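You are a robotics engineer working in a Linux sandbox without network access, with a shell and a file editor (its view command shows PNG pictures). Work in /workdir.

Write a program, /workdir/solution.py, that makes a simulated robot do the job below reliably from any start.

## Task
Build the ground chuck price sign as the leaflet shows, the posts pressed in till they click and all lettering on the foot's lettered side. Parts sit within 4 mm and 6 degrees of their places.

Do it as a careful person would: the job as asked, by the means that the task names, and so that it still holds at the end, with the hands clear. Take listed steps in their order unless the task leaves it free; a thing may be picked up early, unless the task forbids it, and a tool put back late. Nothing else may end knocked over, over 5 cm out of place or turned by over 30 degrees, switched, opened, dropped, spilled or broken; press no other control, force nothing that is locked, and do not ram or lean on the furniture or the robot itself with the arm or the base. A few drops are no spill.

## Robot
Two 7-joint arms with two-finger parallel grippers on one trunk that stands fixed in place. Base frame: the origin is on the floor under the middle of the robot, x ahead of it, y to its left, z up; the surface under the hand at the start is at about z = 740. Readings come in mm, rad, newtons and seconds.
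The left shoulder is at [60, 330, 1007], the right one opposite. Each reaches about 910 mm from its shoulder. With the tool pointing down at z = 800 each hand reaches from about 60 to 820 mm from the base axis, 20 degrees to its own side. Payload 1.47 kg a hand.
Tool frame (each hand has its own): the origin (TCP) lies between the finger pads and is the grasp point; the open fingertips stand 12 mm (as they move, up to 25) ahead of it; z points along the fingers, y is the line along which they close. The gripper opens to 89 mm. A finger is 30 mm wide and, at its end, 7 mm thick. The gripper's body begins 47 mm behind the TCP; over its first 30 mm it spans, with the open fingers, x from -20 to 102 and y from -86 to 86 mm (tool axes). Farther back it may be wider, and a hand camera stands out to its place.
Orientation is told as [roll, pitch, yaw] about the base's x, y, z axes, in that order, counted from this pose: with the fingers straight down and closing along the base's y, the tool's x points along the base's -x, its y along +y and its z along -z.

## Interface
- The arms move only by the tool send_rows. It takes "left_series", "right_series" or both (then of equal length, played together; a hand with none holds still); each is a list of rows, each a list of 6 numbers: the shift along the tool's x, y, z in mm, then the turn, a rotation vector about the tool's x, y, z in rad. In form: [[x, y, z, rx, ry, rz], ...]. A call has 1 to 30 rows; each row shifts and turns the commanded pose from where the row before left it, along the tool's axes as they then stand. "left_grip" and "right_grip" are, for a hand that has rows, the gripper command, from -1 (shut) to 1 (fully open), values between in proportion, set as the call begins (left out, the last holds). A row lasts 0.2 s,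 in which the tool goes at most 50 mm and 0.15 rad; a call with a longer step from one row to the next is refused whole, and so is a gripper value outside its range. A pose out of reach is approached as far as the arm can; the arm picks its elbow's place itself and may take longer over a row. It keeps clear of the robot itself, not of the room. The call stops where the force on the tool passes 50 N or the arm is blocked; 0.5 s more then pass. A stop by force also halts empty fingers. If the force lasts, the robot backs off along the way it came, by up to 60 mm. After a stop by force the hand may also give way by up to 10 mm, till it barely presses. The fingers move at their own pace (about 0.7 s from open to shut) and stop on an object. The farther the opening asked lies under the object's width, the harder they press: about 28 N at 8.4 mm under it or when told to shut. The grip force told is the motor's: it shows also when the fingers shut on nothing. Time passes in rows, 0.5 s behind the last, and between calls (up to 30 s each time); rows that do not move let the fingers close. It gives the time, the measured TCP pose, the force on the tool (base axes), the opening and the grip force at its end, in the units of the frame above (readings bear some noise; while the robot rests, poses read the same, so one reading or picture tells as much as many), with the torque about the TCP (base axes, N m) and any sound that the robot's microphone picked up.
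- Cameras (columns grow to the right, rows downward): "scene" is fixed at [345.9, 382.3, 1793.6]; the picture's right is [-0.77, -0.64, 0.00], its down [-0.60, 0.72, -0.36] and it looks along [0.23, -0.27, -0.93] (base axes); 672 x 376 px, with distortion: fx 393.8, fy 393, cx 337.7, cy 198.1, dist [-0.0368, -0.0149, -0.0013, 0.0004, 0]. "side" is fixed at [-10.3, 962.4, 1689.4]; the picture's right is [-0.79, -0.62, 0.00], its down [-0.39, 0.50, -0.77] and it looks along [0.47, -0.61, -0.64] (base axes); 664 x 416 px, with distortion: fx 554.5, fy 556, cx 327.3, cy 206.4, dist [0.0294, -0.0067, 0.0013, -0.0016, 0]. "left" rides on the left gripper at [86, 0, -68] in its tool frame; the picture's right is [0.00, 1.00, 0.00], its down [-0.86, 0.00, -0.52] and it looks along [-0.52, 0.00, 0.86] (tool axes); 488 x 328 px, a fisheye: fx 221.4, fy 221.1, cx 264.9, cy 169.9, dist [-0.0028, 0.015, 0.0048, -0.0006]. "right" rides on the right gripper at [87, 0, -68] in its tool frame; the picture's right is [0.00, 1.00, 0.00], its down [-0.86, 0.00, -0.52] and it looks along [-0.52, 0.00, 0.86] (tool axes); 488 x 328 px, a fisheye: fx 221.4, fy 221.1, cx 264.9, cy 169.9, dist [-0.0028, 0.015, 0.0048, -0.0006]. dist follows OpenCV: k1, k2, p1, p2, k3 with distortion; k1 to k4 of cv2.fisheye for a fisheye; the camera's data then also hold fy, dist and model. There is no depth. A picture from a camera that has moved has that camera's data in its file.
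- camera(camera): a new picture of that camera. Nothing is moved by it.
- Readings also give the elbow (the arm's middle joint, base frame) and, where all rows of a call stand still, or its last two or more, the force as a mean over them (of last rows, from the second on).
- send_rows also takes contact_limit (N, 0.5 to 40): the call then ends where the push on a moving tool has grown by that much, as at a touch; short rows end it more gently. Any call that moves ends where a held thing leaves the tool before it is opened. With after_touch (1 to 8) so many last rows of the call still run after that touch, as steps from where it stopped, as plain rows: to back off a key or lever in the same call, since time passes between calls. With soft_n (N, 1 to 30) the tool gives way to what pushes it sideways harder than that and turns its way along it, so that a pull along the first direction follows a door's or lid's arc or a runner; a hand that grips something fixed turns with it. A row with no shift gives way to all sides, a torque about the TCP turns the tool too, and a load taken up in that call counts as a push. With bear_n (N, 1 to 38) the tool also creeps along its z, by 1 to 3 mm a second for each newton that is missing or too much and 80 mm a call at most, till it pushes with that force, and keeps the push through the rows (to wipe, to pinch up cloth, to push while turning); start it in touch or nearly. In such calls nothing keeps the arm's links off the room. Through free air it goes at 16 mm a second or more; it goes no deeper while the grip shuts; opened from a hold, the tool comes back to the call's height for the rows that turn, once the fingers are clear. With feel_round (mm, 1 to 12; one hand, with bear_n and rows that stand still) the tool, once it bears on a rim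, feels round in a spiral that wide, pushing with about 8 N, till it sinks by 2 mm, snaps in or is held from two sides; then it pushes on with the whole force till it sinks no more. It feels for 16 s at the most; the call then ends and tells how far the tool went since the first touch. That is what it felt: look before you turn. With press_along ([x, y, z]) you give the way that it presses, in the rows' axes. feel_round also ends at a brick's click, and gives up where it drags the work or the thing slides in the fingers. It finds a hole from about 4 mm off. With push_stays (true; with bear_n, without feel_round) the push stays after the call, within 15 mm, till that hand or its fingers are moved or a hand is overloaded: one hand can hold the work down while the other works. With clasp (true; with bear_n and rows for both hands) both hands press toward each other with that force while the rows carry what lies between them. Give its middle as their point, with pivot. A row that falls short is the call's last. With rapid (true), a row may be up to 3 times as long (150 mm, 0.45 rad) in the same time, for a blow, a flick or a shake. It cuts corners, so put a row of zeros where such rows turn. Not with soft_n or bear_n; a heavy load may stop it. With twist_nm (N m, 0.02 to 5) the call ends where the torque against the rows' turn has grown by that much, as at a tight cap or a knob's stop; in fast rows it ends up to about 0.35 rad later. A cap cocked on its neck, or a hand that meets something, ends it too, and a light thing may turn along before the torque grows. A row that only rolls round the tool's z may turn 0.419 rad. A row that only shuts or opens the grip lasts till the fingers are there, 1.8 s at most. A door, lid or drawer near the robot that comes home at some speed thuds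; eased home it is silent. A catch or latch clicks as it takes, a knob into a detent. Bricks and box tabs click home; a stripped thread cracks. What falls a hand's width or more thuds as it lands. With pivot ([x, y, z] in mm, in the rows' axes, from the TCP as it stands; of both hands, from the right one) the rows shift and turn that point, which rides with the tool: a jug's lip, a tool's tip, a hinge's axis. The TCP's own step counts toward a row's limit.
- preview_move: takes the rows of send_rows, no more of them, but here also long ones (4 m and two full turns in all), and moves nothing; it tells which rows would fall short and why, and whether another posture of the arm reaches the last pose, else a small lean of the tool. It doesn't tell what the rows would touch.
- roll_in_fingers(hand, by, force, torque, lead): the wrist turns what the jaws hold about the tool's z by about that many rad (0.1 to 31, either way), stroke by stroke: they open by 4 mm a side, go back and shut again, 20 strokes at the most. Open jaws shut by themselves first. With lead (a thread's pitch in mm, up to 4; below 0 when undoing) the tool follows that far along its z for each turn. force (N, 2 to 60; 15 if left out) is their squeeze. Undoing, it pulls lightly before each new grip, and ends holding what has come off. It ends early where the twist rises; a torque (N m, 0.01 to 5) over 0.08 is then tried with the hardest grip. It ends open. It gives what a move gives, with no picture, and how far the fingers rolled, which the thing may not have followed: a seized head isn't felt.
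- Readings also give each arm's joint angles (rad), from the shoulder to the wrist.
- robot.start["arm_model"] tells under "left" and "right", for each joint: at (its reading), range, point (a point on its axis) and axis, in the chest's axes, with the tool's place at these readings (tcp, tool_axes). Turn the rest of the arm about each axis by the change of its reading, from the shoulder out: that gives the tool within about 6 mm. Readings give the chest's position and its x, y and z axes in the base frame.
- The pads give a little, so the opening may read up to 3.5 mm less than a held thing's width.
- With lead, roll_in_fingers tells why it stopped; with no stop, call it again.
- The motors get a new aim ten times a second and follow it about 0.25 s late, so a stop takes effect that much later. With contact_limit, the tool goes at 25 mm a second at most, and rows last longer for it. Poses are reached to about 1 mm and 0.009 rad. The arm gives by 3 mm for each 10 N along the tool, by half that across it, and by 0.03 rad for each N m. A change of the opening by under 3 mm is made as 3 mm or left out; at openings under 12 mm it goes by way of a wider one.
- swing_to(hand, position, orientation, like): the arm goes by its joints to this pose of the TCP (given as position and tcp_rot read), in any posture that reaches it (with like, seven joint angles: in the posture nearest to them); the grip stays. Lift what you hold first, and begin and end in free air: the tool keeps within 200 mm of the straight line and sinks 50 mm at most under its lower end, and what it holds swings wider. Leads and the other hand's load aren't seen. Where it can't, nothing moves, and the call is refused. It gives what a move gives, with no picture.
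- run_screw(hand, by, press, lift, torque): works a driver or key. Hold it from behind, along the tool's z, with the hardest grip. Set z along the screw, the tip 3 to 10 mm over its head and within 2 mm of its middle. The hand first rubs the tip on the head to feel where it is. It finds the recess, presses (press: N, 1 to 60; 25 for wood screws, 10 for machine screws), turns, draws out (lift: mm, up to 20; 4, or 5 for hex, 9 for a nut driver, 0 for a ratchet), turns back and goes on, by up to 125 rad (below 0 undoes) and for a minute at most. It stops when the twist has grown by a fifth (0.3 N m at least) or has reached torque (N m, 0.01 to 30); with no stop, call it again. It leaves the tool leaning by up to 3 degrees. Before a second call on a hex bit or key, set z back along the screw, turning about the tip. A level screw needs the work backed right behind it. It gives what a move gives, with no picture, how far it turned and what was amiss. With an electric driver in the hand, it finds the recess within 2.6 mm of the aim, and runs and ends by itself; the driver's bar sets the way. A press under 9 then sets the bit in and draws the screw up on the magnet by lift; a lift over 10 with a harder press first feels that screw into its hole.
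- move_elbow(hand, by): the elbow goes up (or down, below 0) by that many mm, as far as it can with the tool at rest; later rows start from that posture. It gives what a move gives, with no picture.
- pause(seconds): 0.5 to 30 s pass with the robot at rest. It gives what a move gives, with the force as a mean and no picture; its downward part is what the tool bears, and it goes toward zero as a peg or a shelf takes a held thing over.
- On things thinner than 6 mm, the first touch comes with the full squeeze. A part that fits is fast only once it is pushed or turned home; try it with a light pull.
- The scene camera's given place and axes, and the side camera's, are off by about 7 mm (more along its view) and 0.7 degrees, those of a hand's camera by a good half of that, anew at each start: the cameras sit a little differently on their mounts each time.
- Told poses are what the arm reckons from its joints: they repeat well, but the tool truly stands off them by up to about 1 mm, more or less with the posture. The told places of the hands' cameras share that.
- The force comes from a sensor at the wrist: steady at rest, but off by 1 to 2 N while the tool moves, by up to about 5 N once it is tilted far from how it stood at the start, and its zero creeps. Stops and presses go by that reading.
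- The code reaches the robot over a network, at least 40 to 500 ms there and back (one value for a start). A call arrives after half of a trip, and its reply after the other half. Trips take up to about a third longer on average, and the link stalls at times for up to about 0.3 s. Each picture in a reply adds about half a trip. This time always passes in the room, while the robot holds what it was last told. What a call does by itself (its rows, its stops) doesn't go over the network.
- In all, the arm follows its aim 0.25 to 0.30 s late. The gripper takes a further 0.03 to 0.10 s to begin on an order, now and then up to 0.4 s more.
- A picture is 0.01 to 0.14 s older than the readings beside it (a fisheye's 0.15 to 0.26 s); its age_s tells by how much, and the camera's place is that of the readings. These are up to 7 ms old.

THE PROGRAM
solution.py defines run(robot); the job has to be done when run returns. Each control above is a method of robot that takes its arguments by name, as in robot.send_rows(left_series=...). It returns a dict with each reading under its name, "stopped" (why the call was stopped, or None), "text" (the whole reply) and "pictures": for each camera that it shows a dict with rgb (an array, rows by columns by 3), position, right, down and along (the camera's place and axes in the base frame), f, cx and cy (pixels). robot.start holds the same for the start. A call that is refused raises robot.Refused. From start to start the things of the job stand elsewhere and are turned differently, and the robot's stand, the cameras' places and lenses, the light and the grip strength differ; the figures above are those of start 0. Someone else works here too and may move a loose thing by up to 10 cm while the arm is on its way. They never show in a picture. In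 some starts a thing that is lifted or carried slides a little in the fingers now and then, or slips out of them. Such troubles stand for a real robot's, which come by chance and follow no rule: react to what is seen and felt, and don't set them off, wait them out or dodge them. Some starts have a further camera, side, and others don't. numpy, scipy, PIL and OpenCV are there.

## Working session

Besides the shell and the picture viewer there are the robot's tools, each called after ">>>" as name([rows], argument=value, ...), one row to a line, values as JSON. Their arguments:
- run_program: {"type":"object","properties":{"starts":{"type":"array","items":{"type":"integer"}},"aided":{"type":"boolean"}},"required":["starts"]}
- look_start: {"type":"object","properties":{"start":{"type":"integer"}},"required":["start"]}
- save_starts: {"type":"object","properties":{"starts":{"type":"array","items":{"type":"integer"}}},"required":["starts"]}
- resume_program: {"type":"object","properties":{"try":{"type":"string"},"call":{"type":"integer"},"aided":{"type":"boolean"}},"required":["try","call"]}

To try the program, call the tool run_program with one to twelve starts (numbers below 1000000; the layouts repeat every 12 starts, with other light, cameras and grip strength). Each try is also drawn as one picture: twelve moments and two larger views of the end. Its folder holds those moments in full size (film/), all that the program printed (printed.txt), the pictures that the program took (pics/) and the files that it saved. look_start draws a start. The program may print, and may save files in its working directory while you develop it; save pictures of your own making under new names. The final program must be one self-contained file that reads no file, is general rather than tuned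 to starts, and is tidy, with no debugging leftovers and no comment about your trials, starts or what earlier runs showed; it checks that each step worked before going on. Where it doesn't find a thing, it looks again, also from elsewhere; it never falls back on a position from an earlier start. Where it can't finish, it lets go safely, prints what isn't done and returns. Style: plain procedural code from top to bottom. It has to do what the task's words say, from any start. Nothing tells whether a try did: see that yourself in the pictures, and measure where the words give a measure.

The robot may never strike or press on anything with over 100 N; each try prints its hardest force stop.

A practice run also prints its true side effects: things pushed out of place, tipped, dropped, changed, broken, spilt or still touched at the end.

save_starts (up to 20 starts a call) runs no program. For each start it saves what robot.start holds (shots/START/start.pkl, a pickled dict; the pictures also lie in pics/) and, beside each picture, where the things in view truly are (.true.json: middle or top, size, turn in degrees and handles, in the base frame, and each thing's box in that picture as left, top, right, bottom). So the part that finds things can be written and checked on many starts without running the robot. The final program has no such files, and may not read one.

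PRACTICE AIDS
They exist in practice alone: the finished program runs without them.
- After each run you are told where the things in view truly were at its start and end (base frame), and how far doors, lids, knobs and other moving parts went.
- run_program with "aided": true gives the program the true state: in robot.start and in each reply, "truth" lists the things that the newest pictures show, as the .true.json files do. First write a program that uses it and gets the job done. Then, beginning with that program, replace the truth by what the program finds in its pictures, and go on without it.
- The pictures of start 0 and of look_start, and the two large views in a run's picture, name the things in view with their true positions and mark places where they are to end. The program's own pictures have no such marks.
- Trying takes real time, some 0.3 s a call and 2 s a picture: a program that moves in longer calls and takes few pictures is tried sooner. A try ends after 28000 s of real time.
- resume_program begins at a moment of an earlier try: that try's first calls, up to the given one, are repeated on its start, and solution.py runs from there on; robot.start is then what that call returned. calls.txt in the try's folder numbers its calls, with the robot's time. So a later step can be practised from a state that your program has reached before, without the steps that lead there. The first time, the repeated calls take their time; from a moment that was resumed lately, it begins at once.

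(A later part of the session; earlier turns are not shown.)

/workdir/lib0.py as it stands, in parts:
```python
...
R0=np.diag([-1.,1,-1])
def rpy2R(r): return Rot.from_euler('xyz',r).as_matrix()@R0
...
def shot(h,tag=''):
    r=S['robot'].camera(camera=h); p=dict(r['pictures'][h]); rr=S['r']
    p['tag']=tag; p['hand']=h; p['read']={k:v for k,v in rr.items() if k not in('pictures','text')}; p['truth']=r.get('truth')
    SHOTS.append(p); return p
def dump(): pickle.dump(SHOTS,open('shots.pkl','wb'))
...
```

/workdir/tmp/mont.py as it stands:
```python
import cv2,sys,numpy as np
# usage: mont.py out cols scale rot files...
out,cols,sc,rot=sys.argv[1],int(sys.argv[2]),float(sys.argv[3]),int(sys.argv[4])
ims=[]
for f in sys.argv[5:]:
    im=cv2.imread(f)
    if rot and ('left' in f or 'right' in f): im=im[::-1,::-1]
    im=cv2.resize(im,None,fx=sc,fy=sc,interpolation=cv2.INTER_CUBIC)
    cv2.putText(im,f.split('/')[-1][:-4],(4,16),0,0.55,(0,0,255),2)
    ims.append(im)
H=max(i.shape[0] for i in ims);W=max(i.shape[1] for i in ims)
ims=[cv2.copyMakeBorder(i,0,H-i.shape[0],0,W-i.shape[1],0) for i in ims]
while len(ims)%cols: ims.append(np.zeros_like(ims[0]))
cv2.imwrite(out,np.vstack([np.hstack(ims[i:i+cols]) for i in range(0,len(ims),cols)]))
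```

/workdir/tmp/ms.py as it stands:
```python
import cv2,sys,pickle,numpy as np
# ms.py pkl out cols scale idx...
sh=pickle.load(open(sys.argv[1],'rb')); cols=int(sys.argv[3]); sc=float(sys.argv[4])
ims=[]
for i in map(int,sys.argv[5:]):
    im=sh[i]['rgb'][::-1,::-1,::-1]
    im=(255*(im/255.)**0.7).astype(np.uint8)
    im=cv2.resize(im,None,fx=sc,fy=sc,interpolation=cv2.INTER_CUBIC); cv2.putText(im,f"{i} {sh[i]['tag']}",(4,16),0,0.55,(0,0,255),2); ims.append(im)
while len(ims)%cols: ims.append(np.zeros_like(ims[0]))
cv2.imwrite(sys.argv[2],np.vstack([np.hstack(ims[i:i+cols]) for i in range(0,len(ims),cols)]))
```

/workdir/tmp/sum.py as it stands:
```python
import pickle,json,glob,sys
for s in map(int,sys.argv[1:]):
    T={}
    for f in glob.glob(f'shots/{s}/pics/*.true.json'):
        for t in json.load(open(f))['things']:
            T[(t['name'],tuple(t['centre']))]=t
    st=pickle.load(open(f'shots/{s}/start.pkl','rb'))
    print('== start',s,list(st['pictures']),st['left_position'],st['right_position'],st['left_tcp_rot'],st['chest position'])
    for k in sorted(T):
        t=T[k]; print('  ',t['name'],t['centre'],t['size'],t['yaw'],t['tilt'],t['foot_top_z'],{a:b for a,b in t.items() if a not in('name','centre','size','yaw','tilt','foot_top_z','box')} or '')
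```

View /workdir/tmp/a.png

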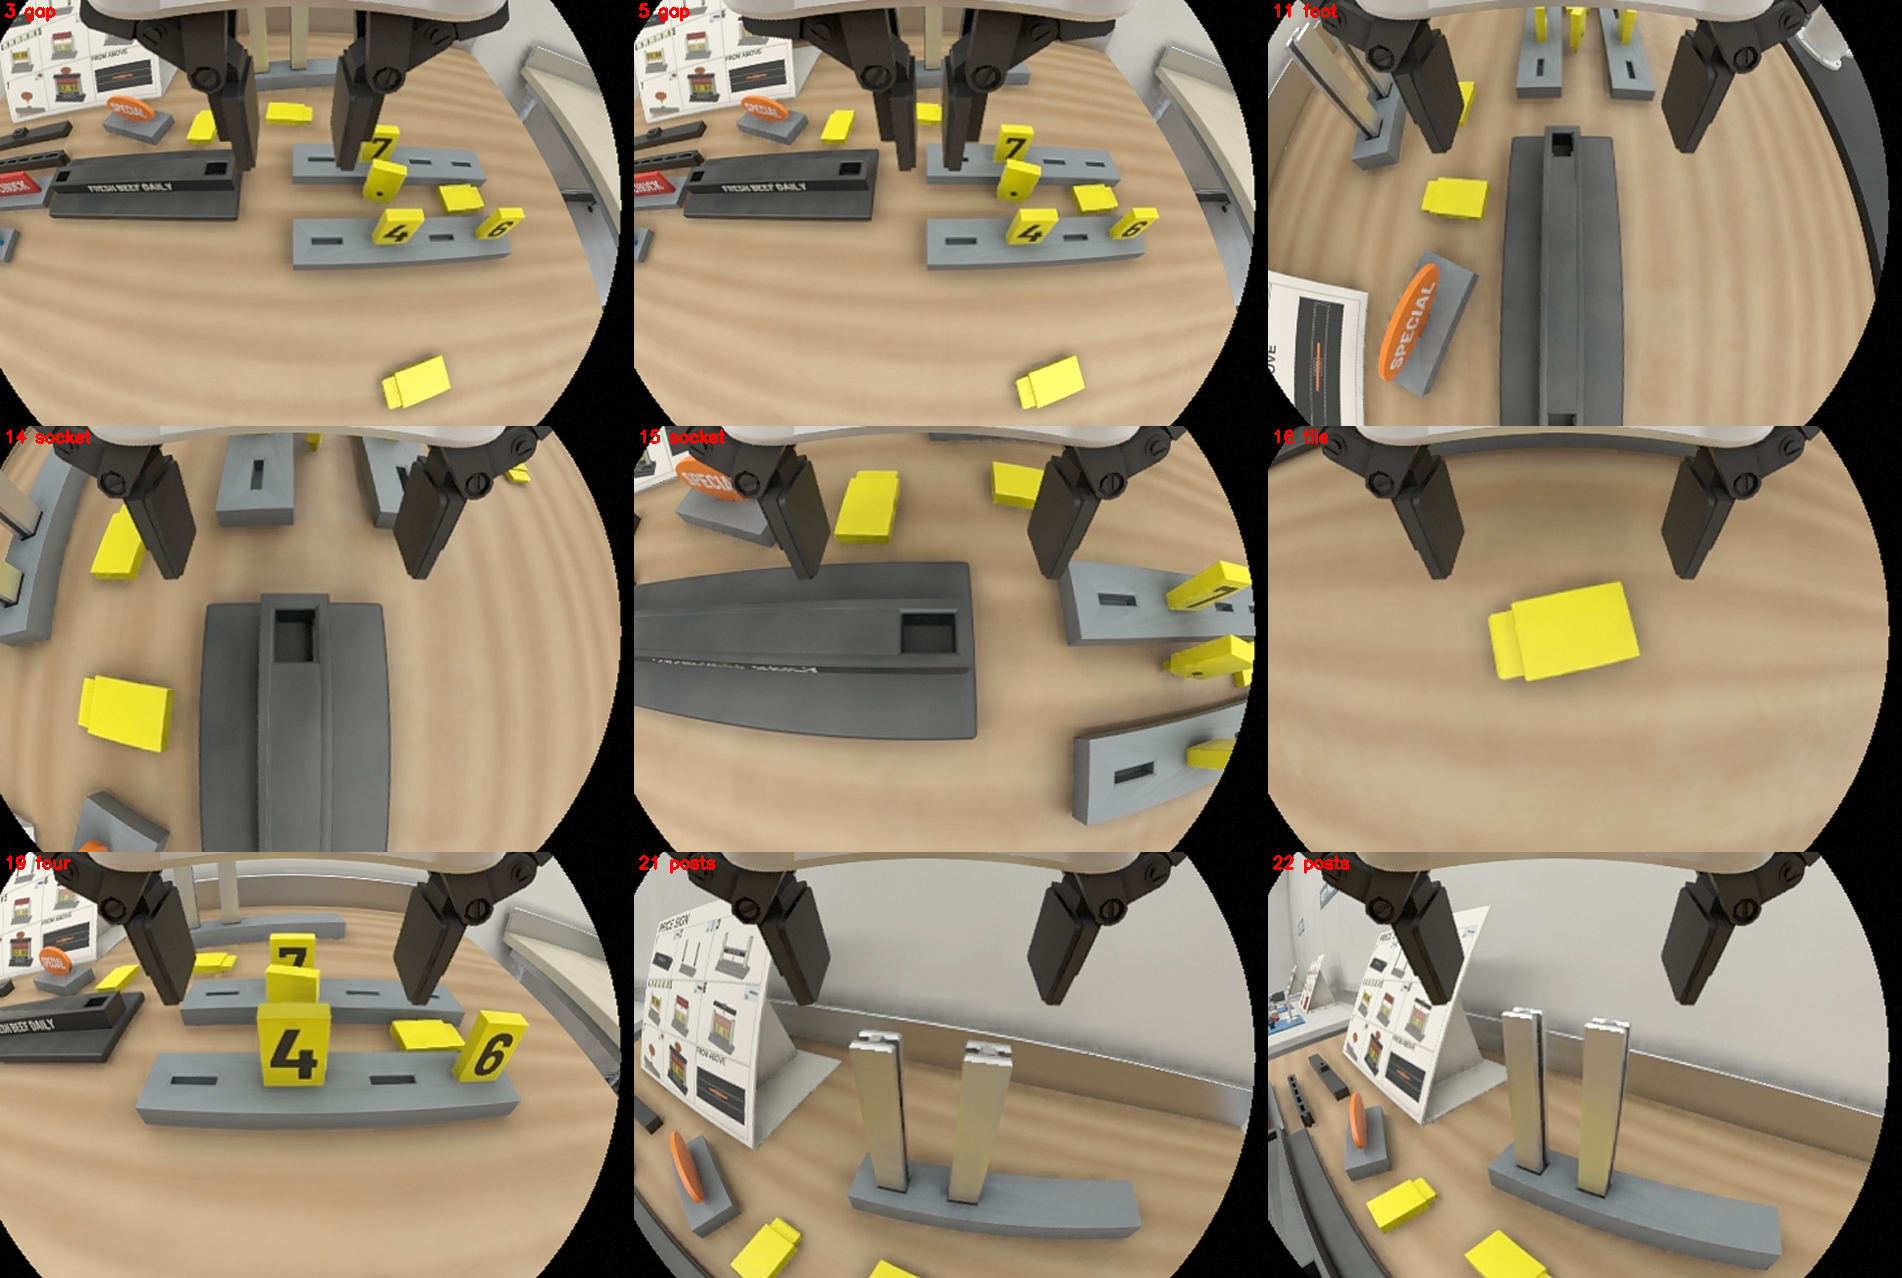

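```bash
cd /workdir
cat > vis0.py <<'E'
import numpy as np, cv2, pickle
from scipy.spatial.transform import Rotation as Rot
from scipy.ndimage import gaussian_filter1d
from lib0 import rpy2R,R0
def frame(p=(0,0,0),R=None):
    T=np.eye(4); T[:3,3]=p
    if R is not None: T[:3,:3]=R
    return T
def turn(v): return Rot.from_rotvec(v).as_matrix()
def inv(T): return frame(-T[:3,:3].T@T[:3,3],T[:3,:3].T)
def put(T,P): return P@T[:3,:3].T+T[:3,3]
def nudge(d): return frame(d[:3],turn(d[3:]))
def diff(A,B):
    D=inv(A)@B; return np.r_[D[:3,3],Rot.from_matrix(D[:3,:3]).as_rotvec()]
MOUNT=frame([86.5,0,-67.6],np.array([[0,1,0],[-.856,0,-.517],[-.517,0,.856]]).T/np.array([1,np.hypot(.856,.517),np.hypot(.856,.517)]))
def proj(v,P):
    r=np.hypot(P[...,0],P[...,1])+1e-9; th=np.arctan2(r,P[...,2]); k=v['dist']; t2=th*th
    s=th*(1+t2*(k[0]+t2*(k[1]+t2*(k[2]+t2*k[3]))))/r
    return np.stack([v['f']*s*P[...,0]+v['cx'],v['fy']*s*P[...,1]+v['cy']],-1)
def ray(v,px):
    px=np.asarray(px,float); x=(px[...,0]-v['cx'])/v['f']; y=(px[...,1]-v['cy'])/v['fy']; d=np.hypot(x,y)+1e-9; th=d.copy(); k=v['dist']
    for _ in range(8):
        t2=th*th; th=d/(1+t2*(k[0]+t2*(k[1]+t2*(k[2]+t2*k[3]))))
    return np.stack([np.sin(th)*x/d,np.sin(th)*y/d,np.cos(th)],-1)
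def load(path):
    out=pickle.load(open(path,'rb'))
    for s in out:
        h=s['hand']; s['tool']=frame(s['read'][h+'_position'],rpy2R(s['read'][h+'_tcp_rot']))
        C=np.c_[s['right'],s['down'],s['along']]; u,_,vt=np.linalg.svd(C); s['told']=frame(s['position'],u@vt); s['gap']=s['read'][h+'_finger_gap']
    return out
def ortho(s,cam,T,xr,yr,res=0.25):
    """picture laid on plane z=0 of frame T"""
    xs=np.arange(xr[0],xr[1],res); ys=np.arange(yr[1],yr[0],-res); X,Y=np.meshgrid(xs,ys)
    px=proj(s,put(inv(cam)@T,np.stack([X,Y,0*X],-1))).astype(np.float32)
    return cv2.remap(s['rgb'],px[...,0],px[...,1],cv2.INTER_CUBIC)
E
python - <<'E'
from vis0 import *
sh=load('runs/004_start0/shots.pkl')
# SIFT-based bundle to get the mount, comparing told TCP and told camera as the base
sift=cv2.SIFT_create(contrastThreshold=0.01)
im=sh[16]['rgb'][::-1,::-1,::-1][:140,60:400]; im=(255*(im/255.)**0.5).astype(np.uint8)
im2=sh[4]['rgb'][::-1,::-1,::-1][:140,60:400]; im2=(255*(im2/255.)**0.5).astype(np.uint8)
cv2.imwrite('tmp/a.png',cv2.resize(np.vstack([im,im2]),None,fx=4,fy=4,interpolation=cv2.INTER_CUBIC))
E
```

```text
(no output)
```

View /workdir/tmp/a.png

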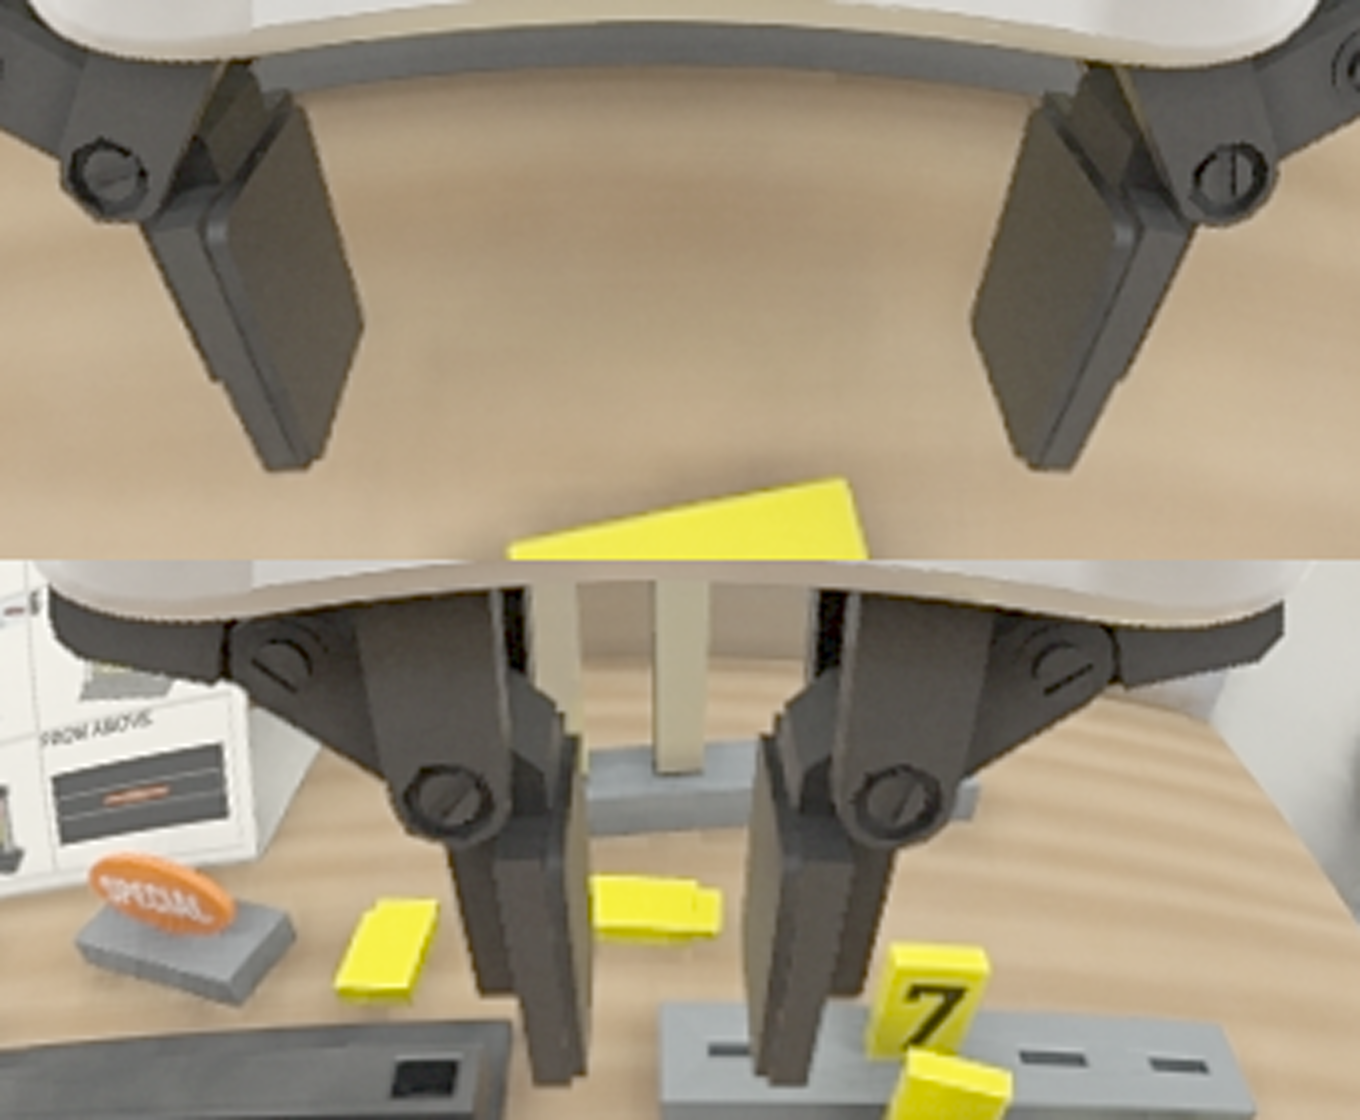

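```bash
cd /workdir; cat >> vis0.py <<'E'

def box(x,y,z):
    f=lambda a:(-a/2,a/2) if np.isscalar(a) else a
    return np.array([f(x),f(y),f(z)],float).T
def shape(boxes,rims=(),step=4.):
    boxes=np.array(boxes); rows=[]; I=np.eye(3)
    inside=lambda P:((P[:,None]>boxes[:,0])&(P[:,None]<boxes[:,1])).all(-1).any(-1)
    names=[]
    for bi,(lo,hi) in enumerate(boxes):
        for a in range(3):
            b,c=(a+1)%3,(a+2)%3; L=hi[a]-lo[a]
            if L<5.5: continue
            s=np.linspace(lo[a]+2,hi[a]-2,max(1,int(L/step))) if L>=2*step else np.array([lo[a]+L/2])
            for sb in(-1,1):
                for sc in(-1,1):
                    P=np.zeros((len(s),3)); P[:,a]=s; P[:,b]=(lo,hi)[sb>0][b]; P[:,c]=(lo,hi)[sc>0][c]
                    nb,nc=sb*I[b],sc*I[c]
                    q=[inside(P+.2*(u*nb+w*nc)) for u,w in((1,1),(1,-1),(-1,1))]
                    n=q[0]*1+q[1]+q[2]
                    names.append(f'b{bi} '+' '.join(f'{"xyz"[k]}={P[0,k]:g}' for k in sorted((b,c))))
                    for p,k in zip(P,n):
                        if k==0: rows.append(np.r_[p,I[a],nb,nc,hi[c]-lo[c],hi[b]-lo[b],0,len(names)-1])
    for x,y,z,w,d in rims:
        for sx,sy in((1,0),(-1,0),(0,1),(0,-1)):
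            L=d if sx else w; t=I[1] if sx else I[0]
            names.append(f'rim {x:g} '+(f'x={x+sx*w/2:g}' if sx else f'y={y+sy*d/2:g}'))
            for s in np.linspace(-L/2+2,L/2-2,max(2,int(L/step))):
                rows.append(np.r_[np.array([x+sx*w/2,y+sy*d/2,z])+s*t,t,I[2],-np.array([sx,sy,0]),50,50,1,len(names)-1])
    A=np.array(rows)
    return dict(boxes=boxes,p=A[:,:3],t=A[:,3:6],n1=A[:,6:9],n2=A[:,9:12],w=A[:,12:14],rim=A[:,14]>0,id=A[:,15].astype(int),names=names)
def tip(gap): return np.sqrt(55**2-(gap/2-9)**2)-30.04
def hand_boxes(gap):
    g=gap/2;t=tip(gap);B=[box(76,110,(-150,-60))]
    for s in(-1,1):
        B+=[box(31,sorted((s*g,s*(g+7))),(t-40,t)),box(31,sorted((s*g,s*(g+12))),(t-40,t-14)),box(38,sorted((s*g,s*(g+42))),(t-85,t-34))]
    return np.array(B)
def hidden(P,eye,T,boxes,pad):
    Ti=inv(T); p=put(Ti,P)[:,None]; d=put(Ti,eye)-p; d=np.where(abs(d)<1e-9,1e-9,d)
    a=(boxes[:,0]-pad-p)/d; b=(boxes[:,1]+pad-p)/d
    t0=np.minimum(a,b).max(-1); t1=np.maximum(a,b).min(-1)
    return ((t0<t1)&(t0>0)&(t0<1)).any(1) if pad>0 else ((t0<t1)&(t1>0)&(t0<1)).any(1)
def find_edges(v,px,nrm,reach):
    s=np.arange(-reach-3,reach+3.01,.5); tan=nrm[:,::-1]*[1,-1]; o=np.array([-2,-1,0,1,2.])
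    g=(px[:,None,None]+s[None,None,:,None]*nrm[:,None,None]+o[None,:,None,None]*tan[:,None,None]).astype(np.float32)
    if 'f32' not in v: v['f32']=v['rgb'].astype(np.float32)
    pr=cv2.remap(v['f32'],g[...,0].reshape(len(px),-1),g[...,1].reshape(len(px),-1),cv2.INTER_LINEAR,borderMode=cv2.BORDER_REPLICATE).reshape(len(px),len(o),len(s),3).mean(1)
    d=gaussian_filter1d(pr,1.5,axis=1,order=1)*2
    m=np.sqrt((d*d).mean(-1))
    pk=(m[:,1:-1]>=m[:,:-2])&(m[:,1:-1]>m[:,2:])&(abs(s[1:-1])<=reach)
    k=(np.sqrt(m[:,1:-1])*pk*np.exp(-.5*(s[1:-1]/reach)**2)).argmax(1)+1; i=np.arange(len(px))
    a,b,c=m[i,k-1],m[i,k],m[i,k+1]
    off=s[k]+.25*(a-c)/np.minimum(a-2*b+c,-1e-6)
    return off,b*pk.any(1)
def seen(v,cam,body,others):
    sh=body['shape'];T=body['T'];eye=put(inv(T),cam[:3,3]); e=eye-sh['p']; dist=np.linalg.norm(e,axis=1); e=e/dist[:,None]
    c1=(e*sh['n1']).sum(1); c2=(e*sh['n2']).sum(1); ok=(c1>0)|(c2>0)
    ok&=np.where(sh['rim'],c1>.25,True)
    both=(c1>0)&(c2>0)&~sh['rim']
    ok&=~both|(np.minimum(c1*sh['w'][:,0],c2*sh['w'][:,1])*v['f']/dist>4.5)
    ok&=abs((e*sh['t']).sum(1))<.95
    C=inv(cam)@T; Pc=put(C,sh['p']); px=proj(v,Pc); H,W=v['rgb'].shape[:2]
    ok&=(px[:,0]>6)&(px[:,0]<W-7)&(px[:,1]>6)&(px[:,1]<H-22)&(np.hypot(px[:,0]-v['cx'],px[:,1]-v['cy'])<243)
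    i=np.flatnonzero(ok); P=put(T,sh['p'][i]+.3*(sh['n1'][i]+sh['n2'][i])*~sh['rim'][i,None]+.3*sh['n1'][i])
    h=hidden(P,cam[:3,3],T,sh['boxes'],0)
    for o in others:
        if o is not body: h|=hidden(P,cam[:3,3],o['T'],o['shape']['boxes'],1.5)
    h|=hidden(P,cam[:3,3],v['tool'],hand_boxes(v['gap']),3)
    h|=(P[:,2]<742)&both[i]
    return i[~h]
def dproj(v,P):
    return np.stack([(proj(v,P+d)-proj(v,P-d))/.02 for d in np.eye(3)*.01],-1)
def fit(views,bodies,mounts,reaches=(8,5,3,2,2,2),slack=(.5,.002),base='tool',msig=(3,.005)):
    nb=len(bodies);hs=list(mounts);N=6*(nb+len(hs)+len(views))
    for b in bodies: b.setdefault('T0',b['T'].copy())
    for v in views: v.setdefault('slack',np.eye(4))
    for reach in reaches:
        H=np.zeros((N,N));g=np.zeros(N);log=[]
        def prior(k,d,sig):
            w=1/np.array(sig,float)**2; i=np.arange(6*k,6*k+6); H[i,i]+=w; g[i]-=w*d
        for k,b in enumerate(bodies): prior(k,diff(b['T0'],b['T']),b['sig'])
        for k,h in enumerate(hs): prior(nb+k,diff(MOUNT,mounts[h]),np.repeat(msig,3))
        for vi,v in enumerate(views):
            tool=v['tool'] if base=='tool' else v['told']@inv(MOUNT)
            cam=v['cam']=tool@v['slack']@mounts[v['hand']]; ks=nb+len(hs)+vi; km=nb+hs.index(v['hand'])
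            prior(ks,diff(np.eye(4),v['slack']),np.repeat(slack,3))
            for k,b in enumerate(bodies):
                i=seen(v,cam,b,bodies)
                if len(i)<3: continue
                sh=b['shape'];C=inv(cam)@b['T'];Pc=put(C,sh['p'][i]);px=proj(v,Pc);J=dproj(v,Pc)
                t=np.einsum('nij,nj->ni',J,sh['t'][i]@C[:3,:3].T); tl=np.linalg.norm(t,axis=1); nrm=t[:,::-1]*[1,-1]/tl[:,None]
                off,st=find_edges(v,px,nrm,reach); a=np.einsum('ni,nij->nj',nrm,J)
                ab=a@C[:3,:3]; M=mounts[v['hand']]; at=a@M[:3,:3].T
                Jr=np.c_[ab,np.cross(sh['p'][i],ab),-a,-np.cross(Pc,a),-at,-np.cross(put(M,Pc),at)]
                w=np.clip(st/8,0,1)**2/(1+(off/(reach/4))**2)*np.minimum(1,tl*4/5)/.7**2
                idx=np.r_[6*k:6*k+6,6*km:6*km+6,6*ks:6*ks+6]
                H[np.ix_(idx,idx)]+=Jr.T@(Jr*w[:,None]); g[idx]+=Jr.T@(w*off)
                log.append((vi,k,i,px,nrm,off,st,w,ab))
        d=np.linalg.solve(H,g).reshape(-1,6)
        for k,b in enumerate(bodies): b['T']=b['T']@nudge(d[k])
        for k,h in enumerate(hs): mounts[h]=mounts[h]@nudge(d[nb+k])
        for k,v in enumerate(views): v['slack']=v['slack']@nudge(d[nb+len(hs)+k])
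    return log
def report(log,bodies,which=None):
    for k,b in enumerate(bodies):
        if which and b['name'] not in which: continue
        L=[l for l in log if l[1]==k]
        if not L: continue
        i=np.concatenate([l[2] for l in L]);off=np.concatenate([l[5] for l in L]);w=np.concatenate([l[7] for l in L]);ab=np.vstack([l[8] for l in L]);sh=b['shape']
        print(b['name'],b['T'][:3,3].round(2),np.degrees(Rot.from_matrix(b['T'][:3,:3]).as_euler('xyz')).round(2),'rms',np.sqrt((w*off**2).sum()/w.sum()).round(2))
        if which:
          for e,n in enumerate(sh['names']):
            m=sh['id'][i]==e
            if w[m].sum()<4: continue
            A=ab[m];Hh=A.T@(A*w[m,None])+np.eye(3)*.5; d=np.linalg.solve(Hh,A.T@(w[m]*off[m])); t=abs(sh['t'][i[m][0]])<.5
            print('    ',n,d[t].round(2),np.sqrt(np.diag(np.linalg.inv(Hh)))[t].round(2))
def draw(views,log,idx,out,sc=2,cols=2):
    ims=[]
    for vi in idx:
        im=views[vi]['rgb'][:,:,::-1]; im=cv2.resize((255*(im/255.)**.7).astype(np.uint8),None,fx=sc,fy=sc,interpolation=cv2.INTER_CUBIC)
        for l in log:
            if l[0]==vi:
                for p,o,s in zip(l[3],l[5],l[6]): cv2.circle(im,tuple(int(round(x*16)) for x in (p+.5)*sc-.5),10,(0,255,0) if abs(o)<.8 and s>3 else (0,0,255),-1,cv2.LINE_AA,4)
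        ims.append(im[::-1,::-1])
    while len(ims)%cols: ims.append(np.zeros_like(ims[0]))
    cv2.imwrite(out,np.vstack([np.hstack(ims[i:i+cols]) for i in range(0,len(ims),cols)]))
def body(name,sh,x,y,z,yaw,sig=(3,3,.3,.001,.001,.05),R=None):
    return dict(name=name,shape=sh,T=frame([x,y,z],turn([0,0,np.radians(yaw)])@(np.eye(3) if R is None else R)),sig=sig)
E
cat > tmp/c1.py <<'E'
import sys; sys.path.insert(0,'/workdir')
from vis0 import *
FOOT=shape([box(280,100,(0,10)),box(264,32,(10,36))],[(s*115,0,36,25,19) for s in(-1,1)])
TH=shape([box(260,50,(0,20))]); PH=shape([box(250,50,(0,16))])
TILE=shape([box(36,12,(12,64)),box(30,6,(0,12))])
POST=shape([box(24,18,(0,161))]); POH=shape([box(260,50,(0,28))])
for base in('tool','told'):
    sh=load('runs/004_start0/shots.pkl'); views=sh[:1]+sh[8:]
    B=[body('foot',FOOT,608,100,740,-90),body('th1',TH,528,-230,740,-90),body('th2',TH,633,-230,740,-90),body('poh',POH,830,-145,740,-82),
       body('four',TILE,528,-198,749,-90,(1,1,1,.02,.02,.02)),body('six',TILE,528,-326,749,-90,(1,1,1,.02,.02,.02)),body('seven',TILE,633,-198,749,-90,(1,1,1,.02,.02,.02)),body('point',TILE,588,-197,740,-106),
       body('p1',POST,817,-51,748,-82,(1,1,1,.02,.02,.02)),body('p2',POST,825,-110,748,-82,(1,1,1,.02,.02,.02))]
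    for n,x,y,yaw in(('dollar',381,-215,12),('nine',710,24,-95),('eight',730,-96,175)):
        b=body(n,TILE,x,y,746,yaw,(3,.3,3,.001,.05,.001),turn([np.pi/2,0,0])); b['T']=b['T']@frame([0,0,-32]); B.append(b)
    M={'right':MOUNT.copy()}
    log=fit(views,B,M,(12,10,8,6,5,4,3,3,3,3),base=base,slack=(1,.003))
    print(base,'mount',diff(MOUNT,M['right']).round(4),M['right'][:3,3].round(2))
    for v in views: print('  ',v['tag'],(v['tool'][:3,:3]@v['slack'][:3,3]).round(2),(diff(np.eye(4),v['slack'])[3:]*1000).round(1))
    report(log,B)
report(log,B,['foot','poh','dollar','th1','p1'])
draw(views,log,[3,8,9,14],'tmp/a.png')
E
python tmp/c1.py
```

```text
tool mount [ 1.8853  1.4105 -3.155   0.0041  0.0054  0.0036] [ 86.92   1.89 -71.03]
   gap [-0.6   0.53  0.95] [-1.   1.  -0.4]
   foot [0.36 2.21 1.54] [-1.1  4.   0.2]
   foot [-2.3   2.    2.44] [-4.6 -0.2 -1.6]
   foot [ 1.29  1.56 -0.33] [ 3.6 -1.4  0.6]
   foot [ 0.49  0.76 -0.51] [ 0.1 -2.5 -1.2]
   foot [-0.2   0.71 -0.08] [-2.9 -0.7  0.4]
   foot [-0.49 -0.21  0.42] [-0.3  1.5 -1.9]
   socket [ 0.23  0.75 -1.02] [-1.7 -2.8 -0.4]
   socket [ 0.02  0.76 -0.6 ] [0.9 1.4 1.5]
   tile [-2.49 -1.18 -0.28] [1.2 1.9 0.2]
   tile [-2.17 -0.65  0.27] [2.5 1.  0.9]
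   tile [-1.31 -1.13 -0.31] [ 1.  -1.8 -0.3]
   four [-0.74 -0.46  0.2 ] [-0.6 -0.3  0. ]
   posts [ 2.26 -0.46  0.59] [-1.6 -0.   0.1]
   posts [ 2.44 -0.54  0.2 ] [-1.9  0.7  0.2]
   posts [ 1.41 -0.06  0.65] [ 4.3 -0.   2.1]
foot [607.92 100.55 741.32] [ 4.000e-02  1.000e-02 -9.006e+01] rms 0.54
th1 [ 527.18 -230.23  740.36] [ 5.000e-02  0.000e+00 -9.009e+01] rms 0.39
th2 [ 632.9  -230.44  740.12] [ 2.000e-02 -5.000e-02 -9.004e+01] rms 0.36
poh [ 831.31 -145.3   739.4 ] [ 1.100e-01 -4.000e-02 -8.228e+01] rms 0.39
four [ 527.78 -198.81  749.1 ] [  1.    -0.22 -89.66] rms 0.44
six [ 527.85 -327.85  748.67] [  0.65   0.11 -89.3 ] rms 0.46
seven [ 633.16 -199.05  748.98] [  0.42  -0.32 -89.51] rms 0.44
point [ 587.27 -198.57  740.02] [ 1.0000e-02 -1.0000e-02 -1.0527e+02] rms 0.38
p1 [817.41 -50.57 746.92] [ -0.45   0.08 -77.24] rms 0.73
p2 [ 826.74 -110.84  747.84] [ 4.200e-01  3.000e-02 -8.248e+01] rms 0.54
dollar [ 372.55 -185.7   745.53] [90.02  0.   11.84] rms 0.41
nine [742.4   21.74 745.6 ] [ 89.99  -0.   -95.22] rms 0.5
eight [ 727.73 -128.67  745.43] [ 90.01   0.   174.63] rms 0.41
told mount [ 2.03    1.2303 -2.9968  0.0042  0.0045  0.0032] [ 87.     2.03 -70.8 ]
   gap [-0.62  0.52  1.12] [-1.4  1.  -0.5]
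   foot [0.14 2.27 1.63] [-1.5  3.5  0.4]
   foot [-1.93  2.1   2.19] [-5.3 -0.1 -1.8]
   foot [1.1  1.12 0.07] [ 3.1 -1.4  0.8]
   foot [ 0.19  0.73 -0.36] [-1.6 -2.3 -1.6]
   foot [-0.42  0.23  0.27] [-3.4  0.5 -0.6]
   foot [-0.95 -0.25  0.4 ] [-0.5  1.5 -1.6]
   socket [-0.35  0.41 -1.  ] [-1.9 -1.8 -1.5]
   socket [-0.1   0.63 -0.71] [0.6 1.  0.1]
   tile [-2.46 -1.06 -0.29] [1.1 1.9 0.2]
   tile [-2.62 -0.66  0.4 ] [1.9 0.5 0.8]
   tile [-1.91 -1.2  -0.27] [ 1.4 -1.6 -0.6]
   four [-1.17 -0.56  0.32] [-2.   0.7 -0.8]
   posts [2.2  0.12 0.44] [-0.5  0.3  0.3]
   posts [ 2.07  0.07 -0.42] [ 1.9 -0.6  3.4]
   posts [1.13 0.61 0.03] [ 6.5 -1.3  3.2]
foot [608.62 100.54 741.44] [ 3.000e-02  1.000e-02 -9.005e+01] rms 0.55
th1 [ 527.86 -230.22  740.42] [ 5.000e-02  1.000e-02 -9.011e+01] rms 0.39
th2 [ 633.55 -230.5   740.13] [ 2.000e-02 -4.000e-02 -9.006e+01] rms 0.36
poh [ 831.98 -145.59  739.27] [ 1.100e-01 -7.000e-02 -8.248e+01] rms 0.39
four [ 528.44 -198.79  749.15] [  0.92  -0.24 -89.69] rms 0.44
six [ 528.41 -327.84  748.71] [  0.53   0.1  -89.37] rms 0.45
seven [ 633.75 -199.1   748.98] [  0.3   -0.31 -89.6 ] rms 0.43
point [ 587.97 -198.59  740.04] [ 1.000e-02 -1.000e-02 -1.053e+02] rms 0.38
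p1 [818.17 -50.88 746.51] [-4.600e-01 -3.000e-02 -7.753e+01] rms 0.74
p2 [ 827.4  -111.    747.35] [  0.43  -0.09 -82.61] rms 0.54
dollar [ 373.33 -185.62  745.59] [90.01  0.   11.8 ] rms 0.41
nine [743.32  21.65 745.52] [ 89.99  -0.   -95.25] rms 0.51
eight [ 728.41 -128.71  745.44] [ 90.01  -0.   174.54] rms 0.41
foot [608.62 100.54 741.44] [ 3.000e-02  1.000e-02 -9.005e+01] rms 0.55
     b0 y=-50 z=0 [0.18 1.52] [0.11 0.3 ]
     b0 y=-50 z=10 [0.16 1.09] [0.06 0.16]
     b0 y=50 z=0 [-0.96 -2.41] [0.23 1.09]
     b0 y=50 z=10 [0.22 0.22] [0.14 0.32]
     b0 x=140 z=0 [0.07 2.17] [0.19 0.7 ]
     b0 x=-140 z=10 [-1.04  0.91] [0.65 0.83]
     b0 x=140 z=10 [-0.08  0.59] [0.14 0.37]
     b0 x=-140 y=-50 [-0.48  0.24] [1.13 0.76]
     b0 x=140 y=-50 [-0.13  0.4 ] [0.69 0.72]
     b1 y=-16 z=36 [ 0.27 -1.6 ] [0.08 0.19]
     b1 y=16 z=36 [-0.03 -0.65] [0.05 0.12]
     b1 x=-132 z=36 [-0.77  0.39] [0.92 1.  ]
     b1 x=132 z=36 [0.97 0.87] [0.48 0.65]
     b1 x=-132 y=-16 [-0.55 -0.25] [1.23 0.65]
     b1 x=-132 y=16 [-0.3   0.04] [1.28 0.66]
     b1 x=132 y=-16 [ 1.31 -0.14] [0.83 0.6 ]
     rim -115 x=-102.5 [ 0.08 -0.22] [0.51 0.86]
     rim -115 x=-127.5 [-0.04 -0.73] [0.76 1.  ]
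     rim -115 y=9.5 [ 0.11 -1.9 ] [0.3  0.65]
     rim -115 y=-9.5 [-0.21 -1.  ] [0.25 0.48]
     rim 115 x=127.5 [-0.22 -2.08] [0.23 0.65]
     rim 115 x=102.5 [-0.09 -2.17] [0.17 0.6 ]
     rim 115 y=9.5 [ 0.13 -1.68] [0.15 0.53]
     rim 115 y=-9.5 [-0.16 -1.04] [0.15 0.36]
th1 [ 527.86 -230.22  740.42] [ 5.000e-02  1.000e-02 -9.011e+01] rms 0.39
     b0 y=-25 z=0 [ 0.53 -0.18] [0.19 0.23]
     b0 y=-25 z=20 [-0.02 -0.23] [0.08 0.09]
     b0 y=25 z=0 [-0.38  0.26] [0.25 0.55]
     b0 y=25 z=20 [ 0.07 -0.13] [0.11 0.12]
     b0 x=-130 z=0 [0.07 0.68] [0.3  0.48]
     b0 x=-130 z=20 [-0.28  0.02] [0.14 0.19]
     b0 x=130 z=20 [0.56 0.57] [1.1  0.93]
     b0 x=-130 y=-25 [-0.04 -0.22] [0.32 0.34]
     b0 x=-130 y=25 [ 0.07 -0.1 ] [0.45 0.27]
     b0 x=130 y=-25 [ 0.63 -0.44] [1.19 0.74]
poh [ 831.98 -145.59  739.27] [ 1.100e-01 -7.000e-02 -8.248e+01] rms 0.39
     b0 y=-25 z=0 [0.43 0.56] [0.21 0.3 ]
     b0 y=-25 z=28 [-0.05 -0.51] [0.18 0.24]
     b0 y=25 z=28 [ 0.22 -0.43] [0.35 0.35]
     b0 x=-130 z=0 [0.15 0.37] [0.59 1.08]
     b0 x=-130 z=28 [-0.2  -0.18] [0.16 0.3 ]
     b0 x=130 z=28 [ 0.88 -0.23] [0.68 0.74]
     b0 x=-130 y=-25 [-0.35  0.15] [0.29 0.42]
     b0 x=-130 y=25 [-0.41 -0.16] [0.69 0.95]
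     b0 x=130 y=-25 [1.01 0.35] [0.78 0.59]
p1 [818.17 -50.88 746.51] [-4.600e-01 -3.000e-02 -7.753e+01] rms 0.74
     b0 y=-9 z=0 [-0.31  0.45] [0.9  1.12]
     b0 y=-9 z=161 [-0.28 -0.05] [0.69 0.3 ]
     b0 y=9 z=161 [0.12 0.09] [0.94 0.47]
     b0 x=-12 z=161 [0.27 0.32] [0.74 0.79]
     b0 x=12 z=161 [0.01 0.15] [0.53 0.77]
     b0 x=-12 y=-9 [-0.19  1.06] [0.21 0.31]
     b0 x=-12 y=9 [-0.03 -0.28] [0.15 0.3 ]
     b0 x=12 y=-9 [0.35 0.27] [0.14 0.29]
     b0 x=12 y=9 [ 0.01 -2.12] [0.31 1.07]
dollar [ 373.33 -185.62  745.59] [90.01  0.   11.8 ] rms 0.41
     b0 y=6 z=12 [-0.34  0.11] [0.29 0.13]
     b0 y=6 z=64 [ 0.05 -0.04] [0.32 0.21]
     b0 x=-18 z=12 [0.04 0.61] [0.42 0.71]
     b0 x=18 z=12 [0.23 0.36] [0.79 0.65]
     b0 x=18 z=64 [-0.18 -0.3 ] [0.34 1.06]
     b0 x=-18 y=-6 [ 0.11 -0.11] [0.13 1.18]
     b0 x=-18 y=6 [ 0.05 -0.23] [0.31 0.73]
     b0 x=18 y=-6 [-0.19 -0.24] [0.15 0.61]
     b0 x=18 y=6 [-0.07 -0.18] [0.38 1.  ]
     b1 y=-3 z=0 [ 0.84 -0.02] [0.85 0.3 ]
     b1 y=3 z=0 [-0.58 -0.46] [0.5  0.17]
     b1 x=-15 y=-3 [0.07 0.56] [0.24 1.33]
     b1 x=-15 y=3 [-0.27 -0.07] [0.44 1.03]
     b1 x=15 y=-3 [-0.02  0.8 ] [0.29 1.32]
     b1 x=15 y=3 [0.25 0.12] [0.48 1.25]
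```

View /workdir/tmp/a.png

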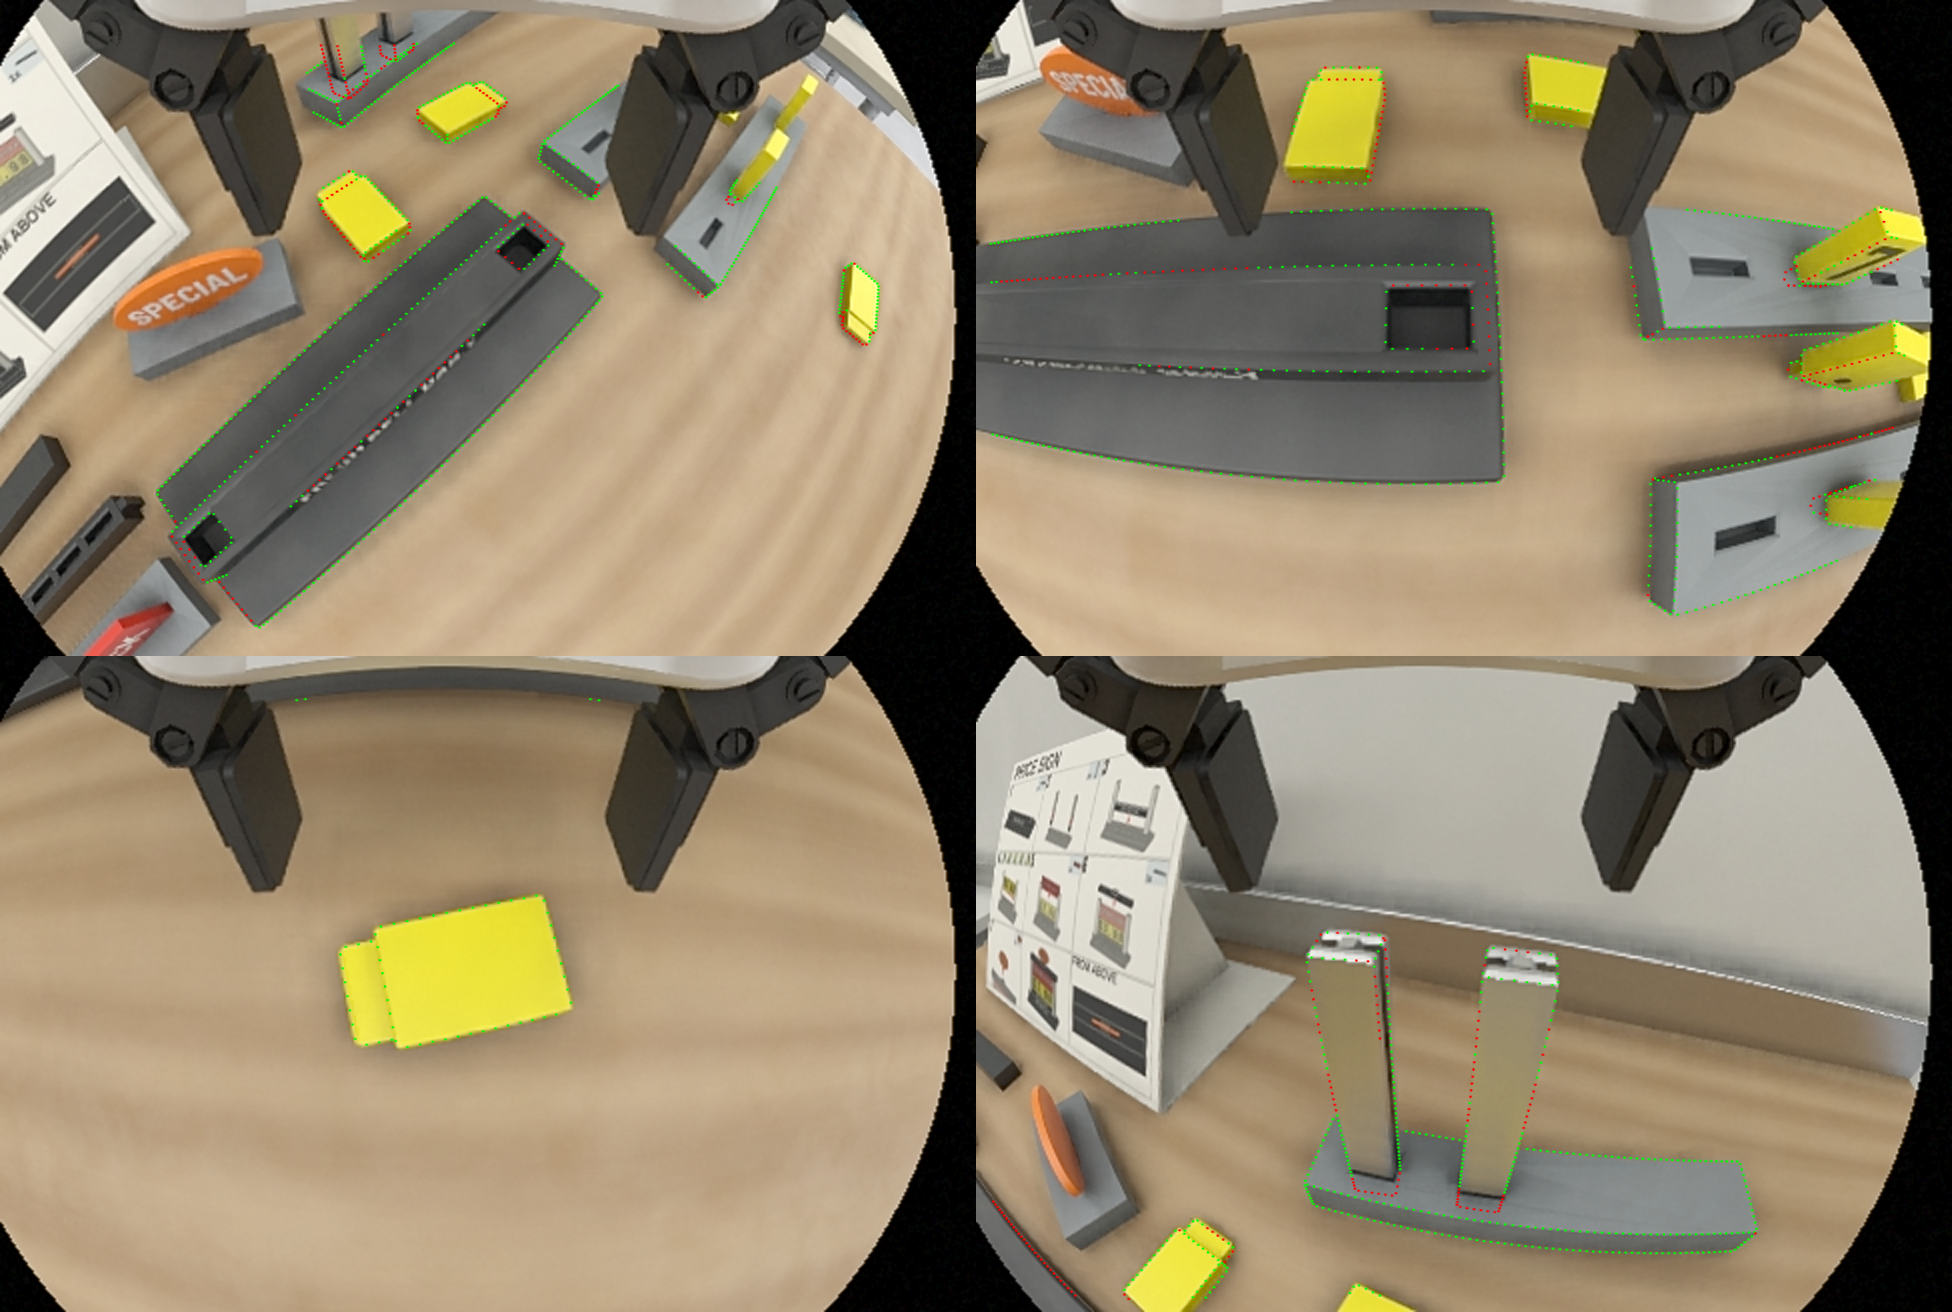

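```bash
cd /workdir; python - <<'E'
import cv2,pickle,numpy as np,os
for k in sorted(map(int,os.listdir('shots'))):
    s=pickle.load(open(f'shots/{k}/start.pkl','rb')); o=[]
    for h in('left','right'):
        im=s['pictures'][h]['rgb'].astype(np.float32).mean(2)
        g=np.hypot(cv2.Sobel(im,-1,1,0),cv2.Sobel(im,-1,0,1))/8; b=cv2.GaussianBlur(im,(0,0),2); g2=np.hypot(cv2.Sobel(b,-1,1,0),cv2.Sobel(b,-1,0,1))/8
        m=g2>12; n=(im-cv2.GaussianBlur(im,(0,0),1))[(g2<1)&(im>60)]
        o.append((round(float(np.percentile(g[m],90)/np.percentile(g2[m],90)),2),round(float(n.std()),1),np.median(s['pictures'][h]['rgb'][20:100,180:340].reshape(-1,3),0).astype(int).tolist()))
    print(k,k%12,o)
E
```

```text
0 0 [(1.9, 1.3, [181, 151, 114]), (2.41, 1.4, [170, 140, 100])]
1 1 [(2.22, 1.7, [173, 141, 108]), (2.01, 1.5, [182, 156, 116])]
2 2 [(1.85, 1.2, [180, 142, 108]), (1.9, 1.1, [175, 142, 106])]
3 3 [(2.02, 1.6, [194, 156, 119]), (2.31, 2.2, [194, 159, 122])]
4 4 [(2.33, 1.8, [156, 139, 113]), (2.41, 2.1, [151, 136, 115])]
5 5 [(2.18, 1.8, [193, 155, 115]), (2.25, 1.7, [197, 149, 106])]
6 6 [(2.23, 1.5, [171, 150, 115]), (1.95, 1.8, [162, 133, 99])]
7 7 [(1.94, 1.5, [208, 169, 129]), (2.15, 1.2, [170, 143, 118])]
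8 8 [(2.65, 2.0, [171, 132, 101]), (2.03, 1.1, [160, 127, 96])]
9 9 [(2.39, 2.2, [177, 149, 113]), (1.97, 1.4, [180, 152, 112])]
10 10 [(1.89, 2.0, [166, 141, 111]), (2.32, 1.7, [161, 139, 119])]
11 11 [(1.92, 1.9, [222, 180, 133]), (2.17, 1.7, [176, 152, 116])]
12 0 [(1.86, 1.1, [229, 188, 135]), (1.81, 1.4, [169, 139, 97])]
13 1 [(2.06, 1.4, [201, 162, 123]), (2.19, 1.9, [188, 158, 122])]
14 2 [(2.31, 1.6, [169, 134, 97]), (2.06, 1.4, [175, 136, 100])]
20 8 [(2.4, 1.7, [168, 142, 114]), (2.08, 1.6, [194, 164, 129])]
24 0 [(1.76, 1.5, [200, 163, 127]), (2.0, 1.9, [197, 157, 122])]
32 8 [(1.91, 1.9, [169, 139, 104]), (1.83, 1.7, [182, 156, 118])]
100 4 [(1.94, 1.7, [249, 205, 159]), (2.14, 1.9, [196, 176, 143])]
1001 5 [(2.29, 1.5, [169, 131, 96]), (2.16, 1.3, [172, 135, 99])]
50002 10 [(1.96, 1.5, [155, 135, 122]), (2.08, 1.8, [205, 172, 126])]
777777 9 [(2.51, 1.8, [196, 157, 119]), (2.04, 1.5, [191, 152, 114])]
```

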